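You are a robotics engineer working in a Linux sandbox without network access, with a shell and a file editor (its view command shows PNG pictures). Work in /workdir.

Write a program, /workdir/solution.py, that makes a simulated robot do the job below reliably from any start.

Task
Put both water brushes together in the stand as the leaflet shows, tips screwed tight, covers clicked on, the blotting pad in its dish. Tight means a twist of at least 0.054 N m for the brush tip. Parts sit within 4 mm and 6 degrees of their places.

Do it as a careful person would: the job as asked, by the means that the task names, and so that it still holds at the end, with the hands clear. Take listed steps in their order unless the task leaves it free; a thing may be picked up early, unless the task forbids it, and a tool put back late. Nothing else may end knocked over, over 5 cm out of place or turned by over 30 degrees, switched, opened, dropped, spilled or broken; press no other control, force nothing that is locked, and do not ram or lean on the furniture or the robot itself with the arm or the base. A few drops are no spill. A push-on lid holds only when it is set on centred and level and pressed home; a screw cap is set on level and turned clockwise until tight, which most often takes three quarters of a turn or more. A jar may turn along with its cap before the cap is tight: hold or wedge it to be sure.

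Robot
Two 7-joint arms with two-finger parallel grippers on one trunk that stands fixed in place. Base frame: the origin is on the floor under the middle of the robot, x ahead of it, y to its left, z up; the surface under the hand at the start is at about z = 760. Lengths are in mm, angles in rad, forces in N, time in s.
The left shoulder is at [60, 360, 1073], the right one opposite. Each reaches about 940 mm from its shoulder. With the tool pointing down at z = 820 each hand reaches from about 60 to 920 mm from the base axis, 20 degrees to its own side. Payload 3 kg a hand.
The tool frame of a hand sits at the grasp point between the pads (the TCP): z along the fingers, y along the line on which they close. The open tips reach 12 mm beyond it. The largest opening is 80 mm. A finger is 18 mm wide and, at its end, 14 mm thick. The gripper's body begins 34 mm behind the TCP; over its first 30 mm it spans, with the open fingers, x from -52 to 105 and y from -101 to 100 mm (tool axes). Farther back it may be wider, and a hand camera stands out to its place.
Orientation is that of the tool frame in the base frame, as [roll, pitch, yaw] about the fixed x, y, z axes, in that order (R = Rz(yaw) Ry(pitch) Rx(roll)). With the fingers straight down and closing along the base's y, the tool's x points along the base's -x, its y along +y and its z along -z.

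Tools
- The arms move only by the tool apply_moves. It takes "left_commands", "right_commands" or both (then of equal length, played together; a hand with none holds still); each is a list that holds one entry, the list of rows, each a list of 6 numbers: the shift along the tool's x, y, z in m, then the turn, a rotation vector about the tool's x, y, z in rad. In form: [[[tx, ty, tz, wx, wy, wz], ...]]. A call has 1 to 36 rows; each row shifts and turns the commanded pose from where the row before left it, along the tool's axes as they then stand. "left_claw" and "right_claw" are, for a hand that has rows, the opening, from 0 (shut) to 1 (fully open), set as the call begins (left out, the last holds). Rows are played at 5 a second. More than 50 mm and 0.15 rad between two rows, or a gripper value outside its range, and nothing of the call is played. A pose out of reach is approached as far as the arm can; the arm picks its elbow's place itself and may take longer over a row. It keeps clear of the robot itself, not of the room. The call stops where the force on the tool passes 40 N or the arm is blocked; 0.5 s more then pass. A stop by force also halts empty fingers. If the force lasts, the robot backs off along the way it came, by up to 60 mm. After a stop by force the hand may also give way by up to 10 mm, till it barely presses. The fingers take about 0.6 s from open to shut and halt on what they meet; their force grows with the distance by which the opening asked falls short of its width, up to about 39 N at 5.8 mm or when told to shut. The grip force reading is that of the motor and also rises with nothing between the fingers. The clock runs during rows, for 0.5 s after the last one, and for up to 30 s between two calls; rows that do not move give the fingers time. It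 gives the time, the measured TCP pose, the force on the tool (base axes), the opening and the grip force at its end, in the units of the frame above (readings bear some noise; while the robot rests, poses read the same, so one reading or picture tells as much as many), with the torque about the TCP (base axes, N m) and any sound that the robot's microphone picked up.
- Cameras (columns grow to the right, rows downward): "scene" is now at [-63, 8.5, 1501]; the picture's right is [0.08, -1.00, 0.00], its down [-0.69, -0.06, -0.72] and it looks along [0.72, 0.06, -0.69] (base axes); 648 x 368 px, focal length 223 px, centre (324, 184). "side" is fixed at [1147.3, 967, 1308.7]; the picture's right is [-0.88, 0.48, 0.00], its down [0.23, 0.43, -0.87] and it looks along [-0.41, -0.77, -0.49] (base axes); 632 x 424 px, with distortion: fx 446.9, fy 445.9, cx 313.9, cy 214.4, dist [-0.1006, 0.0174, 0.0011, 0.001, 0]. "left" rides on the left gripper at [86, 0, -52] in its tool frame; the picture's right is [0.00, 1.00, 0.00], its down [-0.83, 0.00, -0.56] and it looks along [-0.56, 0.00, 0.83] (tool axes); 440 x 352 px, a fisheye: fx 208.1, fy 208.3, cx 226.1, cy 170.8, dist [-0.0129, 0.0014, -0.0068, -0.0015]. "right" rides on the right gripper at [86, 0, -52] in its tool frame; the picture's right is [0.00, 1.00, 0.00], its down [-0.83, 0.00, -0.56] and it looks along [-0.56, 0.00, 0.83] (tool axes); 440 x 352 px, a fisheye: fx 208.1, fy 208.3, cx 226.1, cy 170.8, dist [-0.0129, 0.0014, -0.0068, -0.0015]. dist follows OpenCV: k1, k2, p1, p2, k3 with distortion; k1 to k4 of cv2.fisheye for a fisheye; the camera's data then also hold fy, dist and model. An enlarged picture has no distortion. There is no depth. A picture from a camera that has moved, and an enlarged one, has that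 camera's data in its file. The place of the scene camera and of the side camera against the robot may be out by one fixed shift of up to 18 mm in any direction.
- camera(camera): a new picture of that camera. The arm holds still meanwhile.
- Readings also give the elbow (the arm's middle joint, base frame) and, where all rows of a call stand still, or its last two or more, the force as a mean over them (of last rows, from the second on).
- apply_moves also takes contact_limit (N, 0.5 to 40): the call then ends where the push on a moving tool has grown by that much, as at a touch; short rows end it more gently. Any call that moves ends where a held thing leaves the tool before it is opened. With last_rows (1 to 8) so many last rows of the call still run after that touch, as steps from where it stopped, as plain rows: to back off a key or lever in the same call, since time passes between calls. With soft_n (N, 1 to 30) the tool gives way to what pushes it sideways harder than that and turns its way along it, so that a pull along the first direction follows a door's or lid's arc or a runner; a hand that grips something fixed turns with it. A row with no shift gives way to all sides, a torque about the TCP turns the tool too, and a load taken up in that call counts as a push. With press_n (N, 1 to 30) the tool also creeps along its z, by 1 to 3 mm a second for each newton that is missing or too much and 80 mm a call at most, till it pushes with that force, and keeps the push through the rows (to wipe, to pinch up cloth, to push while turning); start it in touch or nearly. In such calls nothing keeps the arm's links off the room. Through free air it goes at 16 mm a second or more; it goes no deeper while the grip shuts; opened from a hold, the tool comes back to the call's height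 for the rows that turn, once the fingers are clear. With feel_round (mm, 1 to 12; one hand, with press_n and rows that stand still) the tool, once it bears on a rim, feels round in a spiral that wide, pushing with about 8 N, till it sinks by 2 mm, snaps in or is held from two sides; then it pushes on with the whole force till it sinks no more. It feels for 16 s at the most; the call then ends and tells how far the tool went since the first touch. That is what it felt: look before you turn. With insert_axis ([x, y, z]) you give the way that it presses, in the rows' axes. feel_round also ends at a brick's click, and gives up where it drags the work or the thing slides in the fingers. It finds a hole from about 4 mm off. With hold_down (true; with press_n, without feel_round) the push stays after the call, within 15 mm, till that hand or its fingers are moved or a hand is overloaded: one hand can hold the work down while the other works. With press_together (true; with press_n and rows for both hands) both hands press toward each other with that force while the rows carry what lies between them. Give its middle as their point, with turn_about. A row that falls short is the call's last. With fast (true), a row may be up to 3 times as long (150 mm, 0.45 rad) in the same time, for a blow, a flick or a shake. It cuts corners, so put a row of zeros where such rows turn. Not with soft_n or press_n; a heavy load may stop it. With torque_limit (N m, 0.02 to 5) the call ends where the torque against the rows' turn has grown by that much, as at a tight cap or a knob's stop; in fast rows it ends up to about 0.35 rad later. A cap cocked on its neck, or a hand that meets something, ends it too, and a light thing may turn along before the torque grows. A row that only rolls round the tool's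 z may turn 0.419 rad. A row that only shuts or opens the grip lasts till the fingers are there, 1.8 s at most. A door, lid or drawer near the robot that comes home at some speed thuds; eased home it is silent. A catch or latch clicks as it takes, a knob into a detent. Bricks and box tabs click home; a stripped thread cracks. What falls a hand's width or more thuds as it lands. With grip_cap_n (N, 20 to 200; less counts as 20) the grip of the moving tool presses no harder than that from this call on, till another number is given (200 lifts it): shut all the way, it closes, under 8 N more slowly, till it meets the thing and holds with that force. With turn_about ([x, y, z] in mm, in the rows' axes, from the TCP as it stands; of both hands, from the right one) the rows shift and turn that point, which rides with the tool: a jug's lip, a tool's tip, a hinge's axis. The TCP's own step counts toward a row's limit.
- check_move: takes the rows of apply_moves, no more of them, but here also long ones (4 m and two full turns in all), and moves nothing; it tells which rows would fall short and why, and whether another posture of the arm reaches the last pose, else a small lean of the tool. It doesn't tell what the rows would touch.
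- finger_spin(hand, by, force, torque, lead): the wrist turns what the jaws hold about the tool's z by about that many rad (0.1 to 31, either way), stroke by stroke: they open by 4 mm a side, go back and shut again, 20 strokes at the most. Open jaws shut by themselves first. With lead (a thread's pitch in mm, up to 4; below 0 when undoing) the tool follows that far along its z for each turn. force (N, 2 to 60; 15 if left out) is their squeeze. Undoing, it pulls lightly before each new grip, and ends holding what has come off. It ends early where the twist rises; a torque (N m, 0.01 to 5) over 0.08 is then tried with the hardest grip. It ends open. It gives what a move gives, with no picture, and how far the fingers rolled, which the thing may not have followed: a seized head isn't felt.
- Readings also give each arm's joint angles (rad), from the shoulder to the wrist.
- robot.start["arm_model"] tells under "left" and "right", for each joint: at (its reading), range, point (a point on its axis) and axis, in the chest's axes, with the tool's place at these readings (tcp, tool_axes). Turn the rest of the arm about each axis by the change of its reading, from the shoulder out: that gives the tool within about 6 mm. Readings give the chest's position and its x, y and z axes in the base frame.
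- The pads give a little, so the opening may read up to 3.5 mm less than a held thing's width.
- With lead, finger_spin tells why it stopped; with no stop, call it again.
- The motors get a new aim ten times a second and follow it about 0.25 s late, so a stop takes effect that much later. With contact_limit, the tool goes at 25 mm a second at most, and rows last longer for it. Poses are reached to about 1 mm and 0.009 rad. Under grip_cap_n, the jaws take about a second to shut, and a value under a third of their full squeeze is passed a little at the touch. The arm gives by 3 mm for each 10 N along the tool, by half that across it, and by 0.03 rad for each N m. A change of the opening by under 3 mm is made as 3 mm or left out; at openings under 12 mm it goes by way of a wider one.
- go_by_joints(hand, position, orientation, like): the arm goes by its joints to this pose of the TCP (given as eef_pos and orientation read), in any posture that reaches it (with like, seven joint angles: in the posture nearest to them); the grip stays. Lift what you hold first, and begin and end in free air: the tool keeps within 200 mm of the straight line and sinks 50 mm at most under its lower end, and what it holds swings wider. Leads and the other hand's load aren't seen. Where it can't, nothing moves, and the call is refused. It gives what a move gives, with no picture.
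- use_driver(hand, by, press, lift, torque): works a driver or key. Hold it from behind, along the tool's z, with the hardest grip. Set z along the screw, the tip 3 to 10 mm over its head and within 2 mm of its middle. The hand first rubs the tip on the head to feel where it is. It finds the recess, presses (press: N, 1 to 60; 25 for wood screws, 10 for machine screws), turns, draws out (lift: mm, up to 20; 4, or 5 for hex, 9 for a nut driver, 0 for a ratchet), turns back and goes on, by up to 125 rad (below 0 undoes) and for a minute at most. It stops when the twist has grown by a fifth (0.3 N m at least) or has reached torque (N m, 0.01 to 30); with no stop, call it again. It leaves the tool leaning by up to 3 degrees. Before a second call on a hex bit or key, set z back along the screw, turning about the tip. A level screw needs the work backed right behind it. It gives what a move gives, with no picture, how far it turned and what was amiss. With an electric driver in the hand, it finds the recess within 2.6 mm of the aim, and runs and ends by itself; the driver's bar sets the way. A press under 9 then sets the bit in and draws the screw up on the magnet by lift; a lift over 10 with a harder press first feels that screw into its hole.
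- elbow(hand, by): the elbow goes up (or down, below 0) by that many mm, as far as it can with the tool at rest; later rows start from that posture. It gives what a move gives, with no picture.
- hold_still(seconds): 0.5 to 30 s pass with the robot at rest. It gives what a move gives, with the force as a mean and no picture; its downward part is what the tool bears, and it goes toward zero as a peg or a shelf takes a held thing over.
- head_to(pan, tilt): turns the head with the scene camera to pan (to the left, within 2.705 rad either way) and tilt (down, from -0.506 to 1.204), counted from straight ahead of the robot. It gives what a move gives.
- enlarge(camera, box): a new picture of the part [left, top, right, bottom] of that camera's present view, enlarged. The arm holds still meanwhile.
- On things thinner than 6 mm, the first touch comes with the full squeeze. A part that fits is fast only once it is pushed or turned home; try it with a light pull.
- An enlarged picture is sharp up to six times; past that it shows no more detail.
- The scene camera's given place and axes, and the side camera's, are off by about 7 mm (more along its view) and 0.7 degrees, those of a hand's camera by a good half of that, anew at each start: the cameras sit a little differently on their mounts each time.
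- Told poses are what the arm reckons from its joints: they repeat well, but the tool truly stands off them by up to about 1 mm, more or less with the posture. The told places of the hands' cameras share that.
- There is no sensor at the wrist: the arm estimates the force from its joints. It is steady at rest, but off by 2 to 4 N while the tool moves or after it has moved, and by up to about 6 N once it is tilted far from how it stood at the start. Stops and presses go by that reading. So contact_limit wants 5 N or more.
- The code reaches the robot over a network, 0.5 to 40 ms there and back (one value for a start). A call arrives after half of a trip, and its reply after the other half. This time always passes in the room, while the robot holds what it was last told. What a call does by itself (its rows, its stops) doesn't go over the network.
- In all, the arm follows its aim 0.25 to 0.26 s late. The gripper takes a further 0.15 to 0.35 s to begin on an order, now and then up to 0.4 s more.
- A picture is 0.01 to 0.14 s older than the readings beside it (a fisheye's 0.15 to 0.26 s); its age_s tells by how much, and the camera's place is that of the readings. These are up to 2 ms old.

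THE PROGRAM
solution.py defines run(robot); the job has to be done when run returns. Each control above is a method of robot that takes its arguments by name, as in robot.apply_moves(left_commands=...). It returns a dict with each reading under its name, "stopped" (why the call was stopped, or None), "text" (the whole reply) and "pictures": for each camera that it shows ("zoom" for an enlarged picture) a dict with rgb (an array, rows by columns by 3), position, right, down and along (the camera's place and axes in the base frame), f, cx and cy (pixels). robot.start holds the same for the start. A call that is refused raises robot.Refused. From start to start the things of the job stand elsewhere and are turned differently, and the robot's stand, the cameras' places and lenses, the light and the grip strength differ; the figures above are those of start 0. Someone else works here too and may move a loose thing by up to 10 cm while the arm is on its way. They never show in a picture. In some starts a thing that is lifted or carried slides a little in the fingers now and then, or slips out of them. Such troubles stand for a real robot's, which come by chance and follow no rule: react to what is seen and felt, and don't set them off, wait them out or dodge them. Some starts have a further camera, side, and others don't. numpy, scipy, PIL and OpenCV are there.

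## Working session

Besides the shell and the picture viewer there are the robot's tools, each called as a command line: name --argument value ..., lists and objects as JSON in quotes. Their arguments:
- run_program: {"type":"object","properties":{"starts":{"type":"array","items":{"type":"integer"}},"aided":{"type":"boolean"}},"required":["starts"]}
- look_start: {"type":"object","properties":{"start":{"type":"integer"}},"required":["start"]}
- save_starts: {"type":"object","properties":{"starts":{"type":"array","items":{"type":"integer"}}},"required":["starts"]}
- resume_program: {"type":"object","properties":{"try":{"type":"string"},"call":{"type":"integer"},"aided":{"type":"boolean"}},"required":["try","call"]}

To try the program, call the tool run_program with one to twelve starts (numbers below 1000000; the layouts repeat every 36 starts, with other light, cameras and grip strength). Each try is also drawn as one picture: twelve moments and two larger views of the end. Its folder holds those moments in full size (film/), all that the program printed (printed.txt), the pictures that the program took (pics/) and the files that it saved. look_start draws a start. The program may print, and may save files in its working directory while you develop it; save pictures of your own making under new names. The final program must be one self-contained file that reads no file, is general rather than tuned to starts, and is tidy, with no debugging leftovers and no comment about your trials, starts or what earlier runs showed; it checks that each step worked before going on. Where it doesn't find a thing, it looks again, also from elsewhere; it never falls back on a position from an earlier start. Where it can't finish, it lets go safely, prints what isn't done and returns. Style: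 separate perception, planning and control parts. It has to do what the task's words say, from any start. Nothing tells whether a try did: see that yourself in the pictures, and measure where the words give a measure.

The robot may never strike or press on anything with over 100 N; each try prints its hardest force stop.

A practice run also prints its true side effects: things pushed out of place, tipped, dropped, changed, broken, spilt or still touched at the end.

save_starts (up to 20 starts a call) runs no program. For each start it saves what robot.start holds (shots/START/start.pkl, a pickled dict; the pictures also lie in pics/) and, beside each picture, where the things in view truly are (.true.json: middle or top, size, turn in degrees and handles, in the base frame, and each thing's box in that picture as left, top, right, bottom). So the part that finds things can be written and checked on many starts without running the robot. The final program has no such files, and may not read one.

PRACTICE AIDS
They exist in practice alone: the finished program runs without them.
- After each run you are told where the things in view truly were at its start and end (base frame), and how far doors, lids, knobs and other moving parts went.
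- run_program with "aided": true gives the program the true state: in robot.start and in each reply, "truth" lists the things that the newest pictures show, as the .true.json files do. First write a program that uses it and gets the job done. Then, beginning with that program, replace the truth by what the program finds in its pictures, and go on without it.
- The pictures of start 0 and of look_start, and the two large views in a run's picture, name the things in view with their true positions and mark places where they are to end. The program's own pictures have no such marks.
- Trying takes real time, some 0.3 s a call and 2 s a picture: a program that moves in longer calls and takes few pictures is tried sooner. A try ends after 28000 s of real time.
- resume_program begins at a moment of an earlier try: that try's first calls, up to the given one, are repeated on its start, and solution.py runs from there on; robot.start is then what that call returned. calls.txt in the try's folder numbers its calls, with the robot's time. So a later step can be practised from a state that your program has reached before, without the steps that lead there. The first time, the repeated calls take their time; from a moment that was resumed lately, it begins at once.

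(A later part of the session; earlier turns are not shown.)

```bash
cd /workdir; cat dev/src/d_planning.py
```

```text
# ======================================================================================
# Planning
# ======================================================================================

class Chain:
    """The kinematics of one arm, for many postures at once."""

    JOINT_MARGIN = 0.08
    LEAST_ELBOW_BEND = 0.6

    def __init__(self, model, chest, plate_side):
        """The forearm ends in a plate beside the wrist; plate_side is its sign along the sixth axis."""
        self.plate_side = plate_side
        self.reference, self.limits = np.array(model['at']), np.array(model['range'])
        self.points = transform(chest, model['point'])
        self.axes = unit(model['axis']) @ chest[:3, :3].T
        tool_axes = Rotation.from_matrix(np.array(model['tool_axes']).T).as_matrix()
        self.tool = chest @ pose(model['tcp'], tool_axes)
        self.cross = np.array([np.cross(np.eye(3), axis) for axis in self.axes])
        self.shoulder = self.points[0]

    def forward(self, joints):
        """The tool poses, and a point on and the axis of each joint."""
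        change = np.atleast_2d(joints) - self.reference
        count = len(change)
        rotation, shift = np.tile(np.eye(3), (count, 1, 1)), np.zeros((count, 3))
        points, directions = np.empty((count, 7, 3)), np.empty((count, 7, 3))
        sine, versine = np.sin(change)[..., None, None], 1 - np.cos(change)[..., None, None]
        for k, cross in enumerate(self.cross):
            points[:, k], directions[:, k] = rotation @ self.points[k] + shift, rotation @ self.axes[k]
            rotation = rotation @ (np.eye(3) + sine[:, k] * cross + versine[:, k] * (cross @ cross))
            shift = points[:, k] - rotation @ self.points[k]
        link = np.tile(np.eye(4), (count, 1, 1))
        link[:, :3, :3], link[:, :3, 3] = rotation, shift
        return link @ self.tool, points, directions

    def solve(self, goal, seeds, steps=40):
        """Postures for a tool pose, one from each seed, and which of them reach it."""
        low, high = self.limits[:, 0] + self.JOINT_MARGIN, self.limits[:, 1] - self.JOINT_MARGIN
        low[3] = self.LEAST_ELBOW_BEND
        joints = np.clip(np.atleast_2d(seeds), low, high)
        for _ in range(steps):
            tool, points, directions = self.forward(joints)
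            error = np.hstack([(goal[:3, 3] - tool[:, :3, 3]) / 300,
                               turn_vector(goal[:3, :3] @ tool[:, :3, :3].transpose(0, 2, 1))])
            size = np.linalg.norm(error, axis=1)
            if size.max() < 1e-3:
                break
            columns = np.concatenate([np.cross(directions, tool[:, None, :3, 3] - points) / 300, directions], axis=2)
            damping = (1e-4 + 0.02 * size ** 2)[:, None, None] * np.eye(6)
            for _ in range(2):
                normal = columns.transpose(0, 2, 1) @ columns + damping
                step = (columns @ np.linalg.solve(normal, error[..., None]))[..., 0]
                columns[((joints <= low) & (step < 0)) | ((joints >= high) & (step > 0))] = 0
            step *= 0.5 / np.maximum(0.5, np.abs(step).max(axis=1, keepdims=True))
            joints = np.clip(joints + step, low, high)
        return joints, size < 2e-3

    def may_reach(self, tools):
        """A quick test that rules out tool poses which are too far away."""
        return np.linalg.norm(tools[..., :3, 3] - 207 * tools[..., :3, 2] - self.shoulder, axis=-1) < 812

    def strain(self, joints):
        """How awkward postures are: near the joints' ends, stretched, or with the elbow low."""
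        room = np.minimum(joints - self.limits[:, 0], self.limits[:, 1] - joints)
        elbow = self.forward(joints)[1][:, 3]
        return (12 * np.maximum(0, 0.45 - room) ** 2 / 0.45).sum(axis=1) + \
            4 * np.maximum(0, 0.8 - joints[:, 3]) + np.maximum(0, 1200 - elbow[:, 2]) / 70

    def spheres(self, joints):
        """Balls round the links of one posture: their middles and radii."""
        tool, points, directions = (values[0] for values in self.forward(joints))
        elbow, wrist = points[3], points[5]
        forearm, plate = directions[4] * np.sign(directions[4] @ (elbow - wrist)), directions[5] * self.plate_side
        balls = [(self.shoulder + share * (elbow - self.shoulder), 75) for share in (0.5, 1)]
        balls += [(wrist + forearm * along + plate * aside, radius) for along, aside, radius in
                  ((310, 0, 70), (255, 0, 66), (200, 15, 66), (140, 55, 56), (75, 78, 52), (0, 72, 58), (0, 0, 60))]
        balls += [(transform(tool, (0, 0, depth)), 52) for depth in (-135, -175, -215, -250)]
        balls += [(transform(tool, (0, side, -133)), 28) for side in (-66, 66)]
        middles, radii = zip(*balls)
        return np.array(middles), np.array(radii)


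class Planner:
    """Finds postures and ways for one arm among boxes."""

    HAND_MARGIN = 3.0
    JOINT_WEIGHTS = np.array([1, 1, 1, 0.8, 0.5, 0.5, 0.25])

    def __init__(self, chain):
        self.chain = chain
        self.rest = np.array([-0.45, -0.35, 0.0, 2.2, 0.0, 1.0, -0.8])
        self.ready = np.array([0.35, -0.1, 0.0, 2.05, 0.0, 1.15, -0.8])
        random = np.random.default_rng(0)
        spread = np.array([0.4, 0.3, 0.7, 0.4, 1.5, 0.8, 1.7])
        self.seeds = np.array([0.5, 0.5, 0.0, 1.6, 0.0, 1.1, -0.8]) + spread * random.uniform(-1.3, 1.3, (22, 7))

    @staticmethod
    def gap(points, boxes, radii=0.0):
        """The least distance from points, or from balls round them, to boxes."""
        middle = points.mean(axis=0)
        extent = np.linalg.norm(points - middle, axis=1).max() + np.max(radii)
        near = [box for box in boxes if box.distance(middle) < extent + 40]
        return min([40.0] + [(box.distance(points) - radii).min() for box in near])

    def hand_gap(self, tool, opening, boxes):
        return min(self.gap(transform(tool, finger_points(opening)), boxes),
                   self.gap(transform(tool, HAND_POINTS), boxes) - self.HAND_MARGIN)

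    def arm_gap(self, joints, boxes):
        middles, radii = self.chain.spheres(joints)
        return self.gap(middles, boxes, radii)

    def postures(self, goal, boxes, current):
        """The clear postures for a tool pose, best first, each with its cost."""
        if not self.chain.may_reach(goal):
            return []
        joints, reached = self.chain.solve(goal, np.vstack([current, self.seeds]))
        joints = joints[reached]
        if not len(joints):
            return []
        costs = self.chain.strain(joints) + 0.5 * np.abs(joints - current) @ self.JOINT_WEIGHTS
        found = []
        for k in np.argsort(costs):
            if len(found) < 5 and all(np.abs(joints[k] - other).max() > 0.25 for _, other in found):
                gap = self.arm_gap(joints[k], boxes)
                if gap > 0:
                    found.append((costs[k] + max(0, 25 - gap) / 15, joints[k]))
        return sorted(found, key=lambda entry: entry[0])

    def follow(self, joints, goals, boxes):
        """The posture after straight moves through poses, or None if the arm cannot make them."""
        for goal in goals:
            start = self.chain.forward(joints)[0][0]
            distance, angle = difference(start, goal)
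            count = max(1, math.ceil(max(distance / 45, angle / 0.3)))
            for k in range(1, count + 1):
                (following,), (reached,) = self.chain.solve(between(start, goal, k / count), joints, 15)
                if not reached or np.abs(following - joints).max() > 0.7 or self.arm_gap(following, boxes) < 0:
                    return None
                joints = following
        return joints

    def entry(self, stations, boxes, current):
        """The postures at the first of some poses from which straight moves lead through the rest."""
        return [(cost + self.chain.strain(last[None])[0], joints)
                for cost, joints in self.postures(stations[0], boxes, current)[:3]
                if (last := self.follow(joints, stations[1:], boxes)) is not None]

    def swing_is_clear(self, start, end, opening, load, boxes):
        """Whether an even move of all joints stays clear of the boxes."""
        travel = np.abs(end - start).max()
        shares = np.linspace(0, 1, 6 + int(travel * 9))
        path = start + shares[:, None] * (end - start)
        tools = self.chain.forward(path)[0]

        def gap(k):
            carried = 40.0 if load is None else self.gap(transform(tools[k], load), boxes)
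            return min(self.hand_gap(tools[k], opening, boxes), self.arm_gap(path[k], boxes), carried)

        margins = np.minimum(min(0, gap(0)) + 60 * travel * shares, min(0, gap(-1)) + 60 * travel * (1 - shares))
        return all(gap(k) >= min(20, margins[k]) for k in range(1, len(shares) - 1))

    def steps(self, stops):
        """Postures along a route, so close together near the bench that the arm has to keep to it."""
        for start, end in zip(stops, stops[1:]):
            path = np.linspace(start, end, 61)
            hands = np.array([transform(tool, HAND_CORNERS) for tool in self.chain.forward(path)[0]])
            stride = np.interp(hands[1:, :, 2].min(axis=1) - TABLE_HEIGHT, (200, 330), (1.0, 2.2))
            shifts = np.linalg.norm(np.diff(hands, axis=0), axis=2).max(axis=1)
            progress = np.cumsum([0, *(np.maximum(shifts / 130, np.abs(end - start).max() / 60 / 0.36) / stride)])
            marks = np.linspace(0, progress[-1], max(1, math.ceil(progress[-1])) + 1)[1:-1]
            yield from (start + share * (end - start) for share in np.interp(marks, progress, np.linspace(0, 1, 61)))
            yield end

    def route(self, start, end, opening, load, boxes, direct=True):
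        """The postures to swing through from start to end, or None; unless direct, by way of another."""
        def raised(joints, heights):
            tool = self.chain.forward(joints)[0][0]
            for height in heights:
                inward = unit((self.chain.shoulder - tool[:3, 3]) * (1, 1, 0))
                (above,), (reached,) = self.chain.solve(shifted(tool, (Z + 0.2 * inward) * height), joints)
                if reached:
                    yield above

        def clear(first, second):
            key = first.tobytes() + second.tobytes()
            if key not in checked:
                checked[key] = self.swing_is_clear(first, second, opening, load, boxes)
            return checked[key]

        checked = {}
        if direct and clear(start, end):
            return [end]
        ups, downs = list(raised(start, (70, 150, 260))), list(raised(end, (70, 150, 260)))
        middles = list(raised((start + end) / 2, (0, 80, 180))) + [self.ready]
        ways = [[via] for trio in itertools.zip_longest(ups, downs, middles) for via in trio if via is not None]
        ways += [[up, down] for up in ups for down in downs]
        ways += [[up, middle, down] for middle in middles for up in ups for down in downs]
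        for way in ways:
            stops = [start, *way, end]
            if all(clear(first, second) for first, second in zip(stops, stops[1:])):
                return stops[1:]
        return None


def viewing_poses(mount, target, direction, distance):
    """Tool poses from which the hand's camera sees a target along a direction, clear of the fingers."""
    ray = unit((0, -math.tan(12 * DEG), 1))
    in_camera = axes(ray, X)
    for roll in np.arange(0, 360, 30) * DEG:
        rotation = axes(direction, X + 0.01 * Y) @ turn(Z * roll) @ in_camera.T
        yield pose(target - unit(direction) * distance, rotation) @ inverse(mount)


class Relief:
    """The heights of the tops of boxes round a place, for something that comes straight down."""

    def __init__(self, boxes, middle, reach, step, margin):
        self.low, self.step = middle[:2] - reach, step
        ground = plane_grid(np.eye(4), self.low, self.low + 2 * reach, step)
        heights = np.zeros(ground.shape[:2], np.float32)
        for box in boxes:
            cells = (transform(box.frame, corners(-box.half, box.half))[:, :2] - self.low) / step
            window = tuple(slice(max(0, int(low)), max(0, int(high) + 2))
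                           for low, high in zip(cells.min(axis=0), cells.max(axis=0)))
            enter, leave = box.passage(ground[window], Z)
            heights[window] = np.maximum(heights[window], np.where(enter < leave, leave, 0))
        self.heights = cv2.dilate(heights, cv2.getStructuringElement(cv2.MORPH_ELLIPSE, (2 * round(margin / step) + 1,) * 2))

    def clearance(self, tools, points):
        """For each tool pose, the least height over the relief of points in the tool's frame."""
        points = points @ tools[:, :3, :3].transpose(0, 2, 1) + tools[:, None, :3, 3]
        cells = np.clip((points[..., :2] - self.low) / self.step + 0.5, 0, len(self.heights) - 1).astype(int)
        return (points[..., 2] - self.heights[cells[..., 0], cells[..., 1]]).min(axis=1)


@dataclass
class Grasp:
    """A way to take a part: its pose in the tool frame, and the openings before and on it.

    The bite is how far the fingers reach past the line on which they bear.
    """
    offset: np.ndarray
    opening: float
    width: float
    bite: float
    cost: float


@dataclass
class Candidates:
    """Many grasps at once. Those of one family differ only in depth and opening."""
    tools: np.ndarray
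    openings: np.ndarray
    widths: np.ndarray
    bites: np.ndarray
    costs: np.ndarray
    families: np.ndarray

    def __getitem__(self, chosen):
        return Candidates(*(column[chosen] for column in vars(self).values()))

    def __add__(self, other):
        other.families += self.families.max() + 1
        return Candidates(*map(np.concatenate, zip(vars(self).values(), vars(other).values())))


def upright_frame(part):
    """A rod's pose, turned about its axis so that x points up; for a barrel, as nearly as its sides allow."""
    frame = part.frame
    if part.shape.round:
        return pose(frame[:3, 3], axes(frame[:3, 2], Z))
    return max((frame @ pose(rotation=turn(Z * k * math.pi / 2)) for k in range(4)), key=lambda turned: turned[2, 0])


SURE_BITE, LEAST_BITE = 2.4, 0.5


def shallowness(bites):
    return np.maximum(0, 6.5 - bites) ** 2 / 5 + 4 * np.maximum(0, SURE_BITE - bites)


def rod_grasps(part, for_seating):
    """Grasps across a lying rod.

    For seating, the camera is on the side of the rod's top and the hand leans that way, so that it
    points a little down when the rod stands. Any other grasp will do to shift the rod.
    """
    frame = upright_frame(part)
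    narrow = part.kind == 'barrel' and abs(frame[:3, 0] @ part.frame[:3, 0]) < 0.5
    width, first, last = {'barrel': (13 if narrow else 17, 10, 80), 'tip': (16, 2, 16), 'cover': (15, 2, 44)}[part.kind]
    if for_seating:
        stations = {'barrel': (50, 44, 56), 'tip': (10, 8, 13), 'cover': (26, 31, 21, 36)}[part.kind]
        choices = (14, 7, 21, 0, 28, -7), (0, -8, 8), (0, -18, 18), (0,), stations, (10, 8, 6.5, 5, 3.7, 2.5), (5, 2.5)
    else:
        stations = {'barrel': (44, 34, 54), 'tip': (10, 5, 15, 0, 20), 'cover': (24, 15, 33, 6, 42)}[part.kind]
        choices = (range(-42, 43, 7), (0, -6, 6, -13, 13, -21, 21), (0, -16, 16, -32, 32), (0, 180), stations,
                   (8, 5, 3.3, 2.2, 1.4, 0.8), (5, 2))
    lean, roll, skew, flip, station, reach, room = combinations(*choices)
    rotations = turns(X, skew * DEG) @ turns(Z, roll * DEG) @ turns(Y, -lean * DEG) @ axes(-X, Z) @ turns(Z, flip * DEG)
    slant = np.abs(lean) * DEG
    depth = FINGER_REACH - reach + np.maximum(0, 6.5 - reach) * 1.5 * np.tan(slant)
    places = np.outer(station, Z) - rotations[:, :, 2] * depth[:, None]
    bites = np.full(len(places), -np.inf)
    for height in np.linspace(first, last, 15):
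        x, _, z = ((Z * height - places)[:, None] @ rotations)[:, 0].T
        bites = np.maximum(bites, np.minimum(9 - np.abs(x), FINGER_REACH - z))
    if for_seating:
        bites = np.minimum(bites, FINGER_REACH - depth)
    openings = width / np.cos(skew * DEG) + 18 * np.abs(np.tan(skew * DEG)) + 2 * room
    costs = (np.abs(lean - 12 * for_seating) / 12 + np.abs(roll) / 8 + np.abs(skew) / 9 + np.abs(station - stations[0]) / 8
             + (5 - room) / 2.5 + shallowness(bites) - reach / 100)
    families = np.arange(len(costs)) // (len(choices[-1]) * len(choices[-2]))
    found = Candidates(frame @ poses(places, rotations), openings, np.full(len(costs), width), bites, costs, families)
    return found[bites >= (SURE_BITE if for_seating else LEAST_BITE)]


def end_grasps(part):
    """Grasps of a lying cover by its two ends, to shift it."""
    lean, flip, aside, depth = combinations(range(-42, 43, 7), (-90, 90), (0, -4, 4, -8, 8), (4, 6, 8, 10, 12))
    rotations = turns(Z, lean * DEG) @ axes(-X, Z) @ turns(Z, flip * DEG)
    places = part.shape.middle + np.outer(aside, Y) - rotations[:, :, 2] * depth[:, None]
    costs = 1 + np.abs(lean) / 15 + np.abs(aside) / 3 + depth / 2
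    widths = np.full(len(costs), part.shape.length)
    return Candidates(upright_frame(part) @ poses(places, rotations), widths + 8, widths, FINGER_REACH + 3 - depth,
                      costs, np.arange(len(costs)) // 5)


def pad_grasps(part):
    """Grasps of the pad by two sides that leave the fingers above the dish's rim."""
    twins = np.array(symmetries(PAD))
    twin, lean, room = combinations(range(len(twins)), (0, -12, 12, -25, 25, -45, 45), (7, 3))
    rotations = turns(Y, lean * DEG) @ axes(-Z, X)
    lowest = FINGER_REACH * np.cos(lean * DEG) + 9 * np.abs(np.sin(lean * DEG))
    places = np.outer(12.5 + lowest, Z) - np.outer(rotations[:, 0, 2] * 6, X)
    widths = np.full(len(twin), 40.0)
    return Candidates(part.frame @ twins[twin] @ poses(places, rotations), widths + 2 * room, widths, widths / 4,
                      np.abs(lean) / 12 + (7 - room) / 3, np.arange(len(twin)) // 2)


def candidate_grasps(part, for_seating):
    """The grasps of a part from above, best first."""
    found = pad_grasps(part) if part.shape is PAD else rod_grasps(part, for_seating)
    if part.shape is COVER and not for_seating:
        found = found + end_grasps(part)
    found = found[found.tools[:, 2, 2] < -0.6]
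    return found[np.argsort(found.costs, kind='stable')]


def clear_grasps(part, boxes, for_seating, chains):
    """The grasps of a part within some arms' reach in which the hand touches nothing else, about best first."""
    under_fingers, under_hand = Relief(boxes, part.hub, 90, 0.5, 1.0), Relief(boxes, part.hub, 180, 2.0, 4.0)
    candidates = candidate_grasps(part, for_seating)
    candidates = candidates[np.any([chain.may_reach(candidates.tools) for chain in chains], axis=0)]
    ends = corners((-9, 0, FINGER_REACH), (9, 14, FINGER_REACH))[::2]
    seen = set()
    for first in range(0, len(candidates.costs), 3000):
        batch = candidates[first:first + 3000]
        for points, share in itertools.product((ends, FINGER_POINTS), (1, 0.5, 0)):
            opening = share * batch.openings + (1 - share) * batch.widths
            clear = [under_fingers.clearance(batch.tools, (points + opening[:, None, None] * Y / 2) * (1, side, 1)) > 0.3
                     for side in (-1, 1)]
            batch = batch[np.all(clear, axis=0)]
        hand_gaps = under_hand.clearance(batch.tools, HAND_POINTS)
        batch.costs += np.maximum(0, 12 - hand_gaps) / 4
        for k in np.argsort(batch.costs):
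            if hand_gaps[k] > Planner.HAND_MARGIN and batch.families[k] not in seen:
                seen.add(batch.families[k])
                yield Grasp(inverse(batch.tools[k]) @ part.frame, batch.openings[k], batch.widths[k], batch.bites[k],
                            batch.costs[k])


def centred(offset, shape, width):
    """A part's pose in the tool frame once the fingers have squared it up between them."""
    axis = offset[:3, 2]
    if shape is PAD or width == shape.length:
        normal = max((sign * column for column in offset[:3, :3].T for sign in (-1, 1)), key=lambda v: v[1])
        pivot, correction = transform(offset, shape.middle), np.cross(normal, Y)
    else:
        pivot = offset[:3, 3] - axis * (axis @ offset[:3, 3])
        correction = np.cross(axis, unit(axis * (1, 0, 1)))
    angle = math.asin(min(1.0, np.linalg.norm(correction)))
    squared = nudged(np.eye(4), [0, -pivot[1], 0, *(correction / np.sinc(angle / math.pi))], pivot)
    return squared @ offset


def nearest_twin(frame, reference, shape):
    """Of the poses that look the same as a pose, the one nearest to a reference."""
    if shape.round:
        return pose(frame[:3, 3], axes(frame[:3, 2], reference[:3, 0]))
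    return min((frame @ symmetry for symmetry in symmetries(shape)), key=lambda twin: difference(twin, reference)[1])


# How far above its seat a part first meets something.
ENTRY = {'pad': 10.0, 'barrel': SEAT_DEPTH, 'tip': 4.5, 'cover': 40.0}


def seating_stations(tool, part):
    """Tool poses for a look at the seat, for a look at the part above it, and for the seat itself."""
    if part.shape is PAD:
        away = -30 * unit(tool[:3, 0] * (1, 1, 0))
    else:
        back = -unit(tool[:3, 2] * (1, 1, 0))
        away = 90 * back + 36 * np.sign(HOLES[part.colour]) * np.cross(back, Z)
    entry = ENTRY[part.kind]
    return [shifted(tool, Z * (entry + 38) + away), shifted(tool, Z * (entry + 22)), tool]


def seatings(planner, part, offset, width, stand, boxes, current):
    """The ways to bring a held part into its seat, best first: cost, symmetry and first posture."""
    options = []
    for symmetry in symmetries(part.shape):
        tool = seat_of(part, stand) @ symmetry @ inverse(offset)
        astray = 0 if part.shape is PAD else angle_between(tool[:3, 2] * (1, 1, 0), stand[:3, 0])
        if astray < 100 * DEG and tool[2, 2] < 0.2:
            gap = planner.hand_gap(tool, width + 10, boxes)
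            if gap > 0.5:
                options.append((3 * astray + max(0, 4 - gap) / 3, symmetry, tool))
    found = []
    for cost, symmetry, tool in sorted(options, key=lambda option: option[0])[:4]:
        found += [(cost + effort, symmetry, joints)
                  for effort, joints in planner.entry(seating_stations(tool, part), boxes, current)]
    return sorted(found, key=lambda option: option[0])


def resting_places(part, board, boxes):
    """Free poses on the board before the stand in which to lay a part, best first."""
    laid = Part(part.shape, part.colour, lying(part.shape, np.zeros(3), 0))
    usual = inverse(candidate_grasps(laid, True).tools[0]) @ laid.frame
    tall = [box for box in boxes if box.frame[2, 3] > board[2, 3] - STAND_TO_BOARD]
    places = []
    for x, y, heading in itertools.product((-88, -72, -102), range(-135, 90, 15), range(0, 360, 30)):
        frame = board @ lying(part.shape, np.array([x, y, -STAND_TO_BOARD]), heading * DEG)
        vertices = transform(frame, part.shape.vertices()[::4])
        gap = Planner.gap(vertices, tall)
        if gap > 8 and transform(inverse(board), vertices)[:, 0].min() > -124:
            away = abs(math.remainder(heading * DEG - math.pi, 2 * math.pi))
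            tool = frame @ inverse(usual)
            cramped = Planner.gap(transform(tool, HAND_POINTS), tall) < 8
            places.append((1.5 * away + max(0, 30 - gap) / 6 + abs(frame[1, 3]) / 80 + abs(x + 88) / 30 + 10 * cramped, frame))
    return [frame for _, frame in sorted(places, key=lambda place: place[0])]
```

```bash
cd /workdir; cat dev/src/e_control.py; sed -n 1,330p dev/src/f_task.py
```

```text
# ======================================================================================
# Control
# ======================================================================================

class Link:
    """Calls the robot and keeps its newest readings."""

    def __init__(self, robot):
        self.robot, self.readings = robot, dict(robot.start)

    def call(self, name, **arguments):
        try:
            reply = getattr(self.robot, name)(**arguments)
        except self.robot.Refused as refusal:
            raise Trouble(f'{name} was refused: {refusal}') from refusal
        self.readings.update(reply)
        return reply

    def enlarge(self, camera, pixels, limits):
        """A picture of the part of a camera's view that holds these pixels."""
        middle = (pixels.min(axis=0) + pixels.max(axis=0)) / 2
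        half = min(max(18, np.ptp(pixels, axis=0).max() / 2), min(limits) / 2)
        middle = np.clip(middle, half, np.array(limits) - half)
        box = [int(round(value)) for value in (*(middle - half), *(middle + half))]
        return self.call('enlarge', camera=camera, box=box)['pictures']['zoom']


class Arm:
    """One arm with its gripper and camera."""

    MAX_ROWS = 36
    REST_ROW = [0.0] * 6

    def __init__(self, link, side):
        start = link.robot.start
        self.link, self.side = link, side
        chest = pose(start['chest position'], np.array(start['chest axes']).T)
        self.planner = Planner(Chain(start['arm_model'][side], chest, -1 if side == 'left' else 1))
        self.lens = start['pictures'][side]
        self.aim = self.tool
        self.told_mount = inverse(self.tool) @ camera_pose(self.lens)
        self.correction = np.eye(4)
        self.balance = None

    def reading(self, name):
        return np.array(self.link.readings[f'{self.side}_{name}'], float)

    @property
    def tool(self):
        return pose(self.reading('eef_pos'), Rotation.from_euler('xyz', self.reading('orientation')).as_matrix())

    @property
    def joints(self):
        return self.reading('joint angles')

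    @property
    def opening(self):
        return float(self.reading('gripper_width'))

    @property
    def mount(self):
        return self.told_mount @ self.correction

    def boxes(self):
        """The links and the hand, for the other arm to keep clear of."""
        links = [Box(pose(middle), np.full(3, radius), radius) for middle, radius in zip(*self.planner.chain.spheres(self.joints))]
        return links + hand_boxes(self.tool, self.opening) + [Box.spanning(self.tool, (-52, -18, -80), (106, 18, -37))]

    def play(self, rows, **options):
        for first in range(0, len(rows), self.MAX_ROWS):
            options[f'{self.side}_commands'] = [rows[first:first + self.MAX_ROWS]]
            reply = self.link.call('apply_moves', **options)
            if reply['stopped']:
                break
        return reply

    def rows_to(self, goal, step):
        distance, angle = difference(self.aim, goal)
        count = max(1, math.ceil(max(distance / step, angle / 0.12)))
        stations = [between(self.aim, goal, k / count) for k in range(count + 1)]
        steps = [inverse(first) @ second for first, second in zip(stations, stations[1:])]
        return [[*(step[:3, 3] / 1000).tolist(), *turn_vector(step[:3, :3]).tolist()] for step in steps]

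    def move(self, goal, step=25):
        """A straight move through free air."""
        reply = self.play(self.rows_to(goal, step) + [self.REST_ROW] * 2)
        self.aim = goal
        if reply['stopped']:
            self.aim = self.tool
            raise Trouble(f'the {self.side} arm was stopped: {reply["stopped"]}')

    def settle(self, goal, tolerance=0.35, step=25):
        """A straight move, corrected until the readings agree with the goal."""
        self.move(goal, step)
        for _ in range(3):
            distance, angle = difference(self.tool, goal)
            if distance < tolerance and angle < tolerance / 70:
                break
            self.aim = self.tool
            self.move(goal, step)

    def touch(self, goal, force=7.0, step=2.0):
        """Moves gently towards a goal; tells whether something was met on the way."""
        reply = self.play(self.rows_to(goal, step), contact_limit=force)
        self.aim = self.tool if reply['stopped'] else goal
        return bool(reply['stopped'])

    def press(self, force):
        """Pushes straight down with a force; tells whether a snap was heard."""
        reply = self.play([self.REST_ROW] * 10, press_n=force, insert_axis=(-self.tool[2, :3]).tolist())
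        self.aim = self.tool
        return 'snap' in reply['text'] or 'click' in reply['text']

    def grip(self, opening, **options):
        options[f'{self.side}_claw'] = opening / FULL_OPENING
        self.play([self.REST_ROW] * 6, **options)

    def swing(self, joints, goal=None):
        """Goes to a posture by the joints; tells whether the robot took the order."""
        if goal is None:
            goal = self.planner.chain.forward(joints)[0][0]
        try:
            reply = self.link.call('go_by_joints', hand=self.side, position=goal[:3, 3].tolist(), like=joints.tolist(),
                                   orientation=roll_pitch_yaw(goal[:3, :3]))
        except Trouble:
            return False
        self.aim = goal
        if reply['stopped']:
            self.aim = self.tool
            raise Trouble(f'the {self.side} arm was stopped: {reply["stopped"]}')
        return True

    def spin(self, angle, **options):
        """Screws what the fingers hold; gives how far they rolled and whether the twist stopped them."""
        reply = self.link.call('finger_spin', hand=self.side, by=angle, **options)
        self.aim = self.tool
        lines = [line for line in reply['text'].splitlines() if line.startswith('fingers rolled')]
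        rolled = abs(float(lines[0].split(':')[1].split()[0])) if lines else 0.0
        return rolled, 'twist' in (reply['stopped'] or '')

    def look(self, points):
        """An enlarged picture that holds these points."""
        self.link.call('hold_still', seconds=0.5)
        local = transform(inverse(self.tool @ self.mount), points)
        radius = np.maximum(np.linalg.norm(local[:, :2], axis=1, keepdims=True), 1e-9)
        pixels = local[:, :2] / radius * np.arctan2(radius, local[:, 2:]) * self.lens['f']
        height, width = self.lens['rgb'].shape[:2]
        picture = self.link.enlarge(self.side, pixels + (self.lens['cx'], self.lens['cy']), (width, height))
        return View(picture, self.correction, self.balance, hand_boxes(self.tool, self.opening))


# ======================================================================================
# The job
# ======================================================================================

# The camera's bearing, its lean from upright and the hand's heading in degrees, and the distance.
CALIBRATION_VIEWS = ((0, 20, 0, 330), (0, 45, 0, 150), (60, 25, 80, 190), (0, 8, 170, 160), (-60, 25, -80, 260))


def slanting(bearing, lean):
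    """The direction of a look from a bearing that leans from straight down."""
    return -level(bearing) * math.sin(lean) - Z * math.cos(lean)


@dataclass
class Hold:
    """A part in a hand, with its pose in the tool frame."""
    arm: Arm
    part: Part
    offset: np.ndarray
    width: float

    @property
    def frame(self):
        return self.arm.tool @ self.offset

    def points(self):
        return transform(self.offset, self.part.shape.vertices()[::3])

    def lost(self):
        return self.arm.opening < self.width - 5.5


class Bench:
    """What is known of the bench, and the ways to look at it and to move over it."""

    ARM_SPACING = 15.0

    def __init__(self, robot):
        self.link = Link(robot)
        self.arms = [Arm(self.link, side) for side in ('left', 'right')]
        self.stand = self.board = self.leaflet = self.hold = None
        self.head_shift, self.head_balance = np.zeros(3), None
        self.parts = [Part(PAD, 'magenta'), *(Part(BARREL, colour) for colour in HOLES),
                      *(Part(TIPS[colour], colour) for colour in HOLES), *(Part(COVER, colour) for colour in HOLES)]

    def part(self, colour, kind):
        return next(part for part in self.parts if (part.colour, part.kind) == (colour, kind))

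    def others(self, *without):
        """The parts that are known to lie or stand somewhere."""
        held = self.hold.part if self.hold else None
        return [part for part in self.parts if part.frame is not None and part is not held and part not in without]

    def below(self, part):
        """The parts in the stand on which a part goes."""
        return [other for other in self.others(part) if other.seated and other.colour == part.colour]

    def screens(self, *without):
        """The things that may hide a part."""
        boxes = stand_boxes(self.stand) + leaflet_boxes(self.leaflet)
        return boxes + [box for part in self.others(*without) for box in part.shape.boxes(part.frame)]

    def boxes(self, *without):
        """Everything that the arms have to keep clear of."""
        if self.leaflet is None:
            return [Box.spanning(np.eye(4), (400, -900, 0), (1400, 900, TABLE_HEIGHT + 200))]
        return bench_boxes(self.board) + self.screens(*without)

    def other(self, arm):
        return self.arms[arm is self.arms[0]]

    def arms_near(self, point):
        return sorted(self.arms, key=lambda arm: np.linalg.norm(arm.planner.chain.shoulder - point))

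    # Moving

    def surroundings(self, arm):
        """Everything that an arm has to keep clear of, the other arm and its load included."""
        other = self.other(arm)
        boxes = other.boxes()
        if self.hold and self.hold.arm is other:
            boxes += self.hold.part.shape.boxes(self.hold.frame)
        return self.boxes() + [box.grown(self.ARM_SPACING) for box in boxes]

    def travel(self, arm, postures, goal=None, alone=True):
        """Swings an arm to the first of some postures to which there is a clear way; tells whether it could."""
        if alone:
            self.rest(self.other(arm))
        load = self.hold.points() if self.hold and self.hold.arm is arm else None
        boxes = self.surroundings(arm)
        for joints in postures:
            for direct in (True, False):
                route = arm.planner.route(arm.joints, joints, arm.opening, load, boxes, direct)
                if route is None:
                    break
                *steps, _ = arm.planner.steps([arm.joints, *route])
                if all(arm.swing(step) for step in steps) and arm.swing(joints, goal):
                    return True
        return False

    def go(self, arm, postures, goal=None, alone=True):
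        if not self.travel(arm, postures, goal, alone):
            raise Trouble(f'the {arm.side} arm has no clear way')

    def rest(self, *arms):
        """Takes arms out of the way, in the order in which they can pass each other."""
        arms = [arm for arm in arms if np.abs(arm.joints - arm.planner.rest).max() > 0.3]
        for arm in [arm for arm in arms if not self.travel(arm, [arm.planner.rest], alone=False)]:
            self.go(arm, [arm.planner.rest], alone=False)

    def aim_camera(self, arm, target, direction, distances, heading=None, without=(), beside=None):
        """Brings a hand's camera to where it sees a target along a direction; tells whether it could.

        With a heading, the camera's side of the hand points as nearly that way as it can.
        With beside, the boxes that the other arm is going to fill, that arm stays where it is.
        """
        alone, screens = beside is None, self.screens(*without)
        boxes = self.boxes() if alone else self.surroundings(arm) + [box.grown(self.ARM_SPACING) for box in beside]
        for distance in distances:
            if any(box.hides(target - direction * distance, target[None] + Z)[0] for box in screens):
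                continue
            options = []
            for goal in viewing_poses(arm.mount, target, direction, distance):
                if goal[2, 2] < -0.45 and arm.planner.hand_gap(goal, FULL_OPENING, boxes) > 18:
                    astray = 0 if heading is None else 4 * angle_between(goal[:3, 0] * (1, 1, 0), level(heading))
                    options += [(cost + astray, joints, goal)
                                for cost, joints in arm.planner.postures(goal, boxes, arm.joints)[:1]]
            options.sort(key=lambda option: option[0])
            if any(self.travel(arm, [joints], goal, alone) for _, joints, goal in options[:3]):
                return True
        return False

    # Looking

    def head_view(self, target, width):
        """An enlarged picture from the head, this many mm wide at the target."""
        self.rest(*self.arms)
        lens = self.link.robot.start['pictures']['scene']
        offset = target - lens['position']
        self.link.call('head_to', pan=heading_of(offset), tilt=math.atan2(-offset[2], np.linalg.norm(offset[:2])))
        self.link.call('hold_still', seconds=0.5)
        size = np.array(lens['rgb'].shape[1::-1])
        half = np.minimum(size / size[0] * lens['f'] * width / 2 / np.linalg.norm(offset), size / 2)
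        box = [int(value) for value in (*(size / 2 - half), *(size / 2 + half))]
        view = View(self.link.call('enlarge', camera='scene', box=box)['pictures']['zoom'], balance=self.head_balance)
        view.frame = shifted(view.frame, self.head_shift)
        return view

    def get_bearings(self):
        """Finds the stand and the leaflet with the head, then measures the stand with each hand."""
        for x, y in ((700, 0), (700, 250), (700, -250), (500, 0)):
            around = pose((x, y, TABLE_HEIGHT + STAND_TO_TABLE))
            view = self.head_view(around[:3, 3], 800)
            score, seen = spot_stand(view, around, 260)
            if score > 0.65:
                break
        else:
            raise Trouble('the stand was not found')
        self.stand = self.board = seen
        self.head_balance = white_balance([view], seen)
        self.leaflet = fit_leaflet(self.head_view(transform(seen, (-40, 260, 40)), 750), seen)
        for arm in self.arms:
            self.calibrate(arm)
        self.head_shift = self.stand[:3, 3] - seen[:3, 3]
        self.leaflet = shifted(self.leaflet, self.head_shift)

    def calibrate(self, arm):
        """Looks at the stand from several sides, to learn where it is and how the hand's camera sits."""
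        home = heading_of(arm.planner.chain.shoulder - self.stand[:3, 3])
        for further in (0, 40):
            views, guess = [], self.stand
            for side, lean, heading, distance in CALIBRATION_VIEWS:
                if self.aim_camera(arm, transform(guess, (0, -20, 0)), slanting(home + side * DEG, lean * DEG),
                                   distance + further + np.array([0, 40]), home + heading * DEG):
                    margin = 8 if views else 30
                    views.append(arm.look(transform(guess, corners((-36 - margin, -100 - margin, -5),
                                                                   (36 + margin, 50 + margin, 0)))))
                    score, seen = spot_stand(views[0], self.stand, 40)
                    guess = seen if score > 0.6 else guess
            fit = calibrate(views, guess)
            if fit.support > 0.6:
                self.stand = self.board = fit.frame
                arm.correction, arm.balance = arm.correction @ fit.correction, white_balance(views, fit.frame)
                return
        raise Trouble(f'the {arm.side} camera did not find the stand')

    def follow_stand(self, frame, tolerance):
        """Takes a new pose of the stand down if it has been moved; tells whether it has."""
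        distance, angle = difference(frame, self.stand)
        if distance < tolerance and angle < tolerance * 0.7 * DEG:
            return False
        self.stand = frame
        for part in self.parts:
            if part.seated:
                part.frame = place_of(part, frame)
        return True

    def track_stand(self, view):
        """Looks for the stand in a wide view; tells whether it has been moved."""
        score, seen = spot_stand(view, self.stand, 130)
        if score < 0.5:
            return False
        seated = [box for part in self.parts if part.seated for box in part.shape.boxes(place_of(part, seen))]
        fit = fit_stand([view], seen, seated, spread=(3, 3, 0, 0, 0, 0.05), reaches=(5, 3, 2))
        return fit.support > 0.55 and self.follow_stand(fit.frame, 5)

    def note(self, view, parts, low, high):
        """Takes down where a wide view shows loose parts, if that is not where they were."""
        known = [part for part in self.others(*parts) if part.seated or part.sure] + labels(self.stand)
        found = spot_parts(view, parts, self.board @ pose(-Z * STAND_TO_BOARD), low, high, known,
                           stand_boxes(self.stand) + leaflet_boxes(self.leaflet))
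        known += [Part(part.shape, part.colour, frame) for part, frame in found.items()]
        found |= spot_parts(view, [part for part in parts if part not in found], self.stand, (-70, -150), (70, 90), known, [])
        for part, frame in found.items():
            hub = transform(frame, part.shape.hub)
            if part.frame is None or np.linalg.norm(np.cross(part.hub - hub, unit(hub - view.eye))) > 9:
                part.frame, part.sure = frame, False

    def survey(self):
        """Looks over the bench with the head."""
        view = self.head_view(transform(self.board, (-10, -30, -STAND_TO_BOARD)), 800)
        self.track_stand(view)
        self.note(view, [part for part in self.parts if not part.seated], (-200, -410), (220, 340))

    def search(self, part):
        """Looks for a part from above with the hands, first near the stand and then further out."""
        for x, y in ((20, -20), (20, 130), (20, -190), (-100, 60), (-100, -140), (160, 60), (160, -140),
                     (0, -380), (170, 260), (170, -360), (300, 0), (0, -560)):
            target = transform(self.board, (x, y, 0))
            for arm in self.arms_near(target):
                home = heading_of(arm.planner.chain.shoulder - target)
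                if any(self.aim_camera(arm, target, slanting(home, lean * DEG), (260, 330), home) for lean in (5, 25, 45)):
                    view = arm.look(target + corners((-120, -120, -35), (120, 120, -35)))
                    loose = [other for other in self.parts if other.colour == part.colour and not other.seated]
                    self.note(view, [other for other in loose if other is part or not other.sure],
                              (x - 170, y - 170), (x + 170, y + 170))
                    break
            if part.frame is not None and self.inspect(part):
                return
        raise Trouble(f'the {part.name} was not found')

    def inspect(self, part):
        """Measures a loose part from two sides; forgets its place if it is not there."""
        axis = heading_of(part.frame[:3, 0 if part.shape is PAD else 2])
        views = []
        for arm in self.arms_near(part.hub):
            home = heading_of(arm.planner.chain.shoulder - part.hub)
            slants = [slanting(axis + bearing * DEG, lean * DEG) for lean in (32, 16)
                      for bearing in (40, -40, 140, -140, 0, 180)] + [slanting(home, lean * DEG) for lean in (5, 25, 45)]
            while slants and len(views) < 2:
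                taken = [unit(part.hub - view.eye) for view in views]
                slants = [slant for slant in slants if all(angle_between(slant, other) > 25 * DEG for other in taken)]
                slants.sort(key=lambda slant: sum(slant @ other for other in taken) if taken
                            else slant @ level(home) + 2 * abs(slant[2] + 0.85))
                if slants and self.aim_camera(arm, part.hub, slants.pop(0), (190, 250, 320), without=[part]):
                    views.append(arm.look(part.extent(12 if part.sure else 24)))
            if views:
                break
        others = [other for other in self.others(part) if other.sure or np.linalg.norm(other.hub - part.hub) > 15]
        screens = [box for other in others if other.sure for box in other.shape.boxes(other.frame)]
        part.frame = measure_lying(views, part, others, stand_boxes(self.stand) + leaflet_boxes(self.leaflet) + screens)
        part.sure = part.frame is not None
        return part.sure

    def locate(self, part):
        """Finds out exactly where a loose part and its neighbours are now."""
        if part.sure and stand_boxes(self.stand)[1].distance(part.hub) < 20 and part.shape is PAD and self.inspect(part):
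            return
        for _ in range(2):
            self.survey()
            if part.frame is not None and self.inspect(part):
                break
        else:
            self.search(part)
        for other in self.others(part):
            if not other.sure and np.linalg.norm(other.hub - part.hub) < 45 + other.shape.length / 2:
                rough = other.frame
                if not self.inspect(other):
                    other.frame = rough

    def misplaced(self, arm, parts):
        """Which seated parts a hand's camera does not see in their places, each with its pose if it shows."""
        outline = transform(self.stand, corners((-42, -115, -16), (42, 58, 0)))
        view = arm.look(np.vstack([outline, *(part.extent(6) for part in parts)]))
        view.screens += hand_boxes(self.other(arm).tool, self.other(arm).opening)
        seated = [box for part in self.others() if part.seated for box in part.shape.boxes(part.frame)]
        stand = fit_stand([view], self.stand, seated, spread=(3, 3, 0, 0, 0, 0.03), reaches=(12, 8, 5, 3, 2))
        if stand.support < 0.45:
            self.track_stand(view)
            return dict.fromkeys(parts)
        self.follow_stand(stand.frame, 2.5)
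        wrong = {}
        for part in parts:
            place, below = place_of(part, stand.frame), self.below(part)
            spread = (2, 2, 2, 0.08, 0.08, 0.04) if part.shape is PAD else (0.8, 0.8, 2, 0.02, 0.02, 0)
            fit = fit_part([view], part, place, spread, below + labels(self.stand), self.screens(part, *below))
            distance = np.linalg.norm(transform(fit.frame, part.shape.middle) - transform(place, part.shape.middle))
            if not fit.credible or distance > 3.5 or angle_between(fit.frame[:3, 2], Z) > 6 * DEG:
                wrong[part] = fit.frame if fit.credible else None
        return wrong

    def confirm(self, parts, watcher=None):
        """Makes sure that parts sit in their places; those that no look shows there count as loose again."""
        wrong = self.misplaced(watcher, parts) if watcher else dict.fromkeys(parts)
        for bearing in (165, 215, 125):
            if not wrong:
                return
            target = transform(self.stand, (0, -20, 40))
            slants = [slanting(heading_of(self.stand[:3, 0]) + bearing * DEG, lean * DEG) for lean in (45, 30)]
            for arm, slant in itertools.product(self.arms_near(target - 100 * slants[0]), slants):
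                if self.aim_camera(arm, target, slant, (270, 340), without=self.parts):
                    wrong = self.misplaced(arm, list(wrong))
                    break
        for part, frame in wrong.items():
            if frame is None or part.shape is PAD:
                part.frame, part.sure, part.seated = frame, frame is not None, False
            part.fastened = False
        if wrong:
            raise Trouble(f'the {next(iter(wrong)).name} is not in its place')

    def post_watcher(self, mouth, stations):
        """Brings the free hand's camera to where it sees the seat, and the held part above it, from the side."""
        hold = self.hold
        watcher, part = self.other(hold.arm), hold.part
        below = self.below(part)
        ends = np.vstack([section(10, 10, height, count=6) for height in (0, part.shape.length)])
        sights = [(marks, self.screens(*below) + hand_boxes(tool, hold.width)[:1]) for marks, tool in
                  ((mouth + section(12, 12, 1, count=6), stations[0]), (transform(stations[1] @ hold.offset, ends), stations[1]))]
        target = (mouth + 2 * sights[1][0].mean(axis=0)) / 3
        home = heading_of(watcher.planner.chain.shoulder - target)
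```

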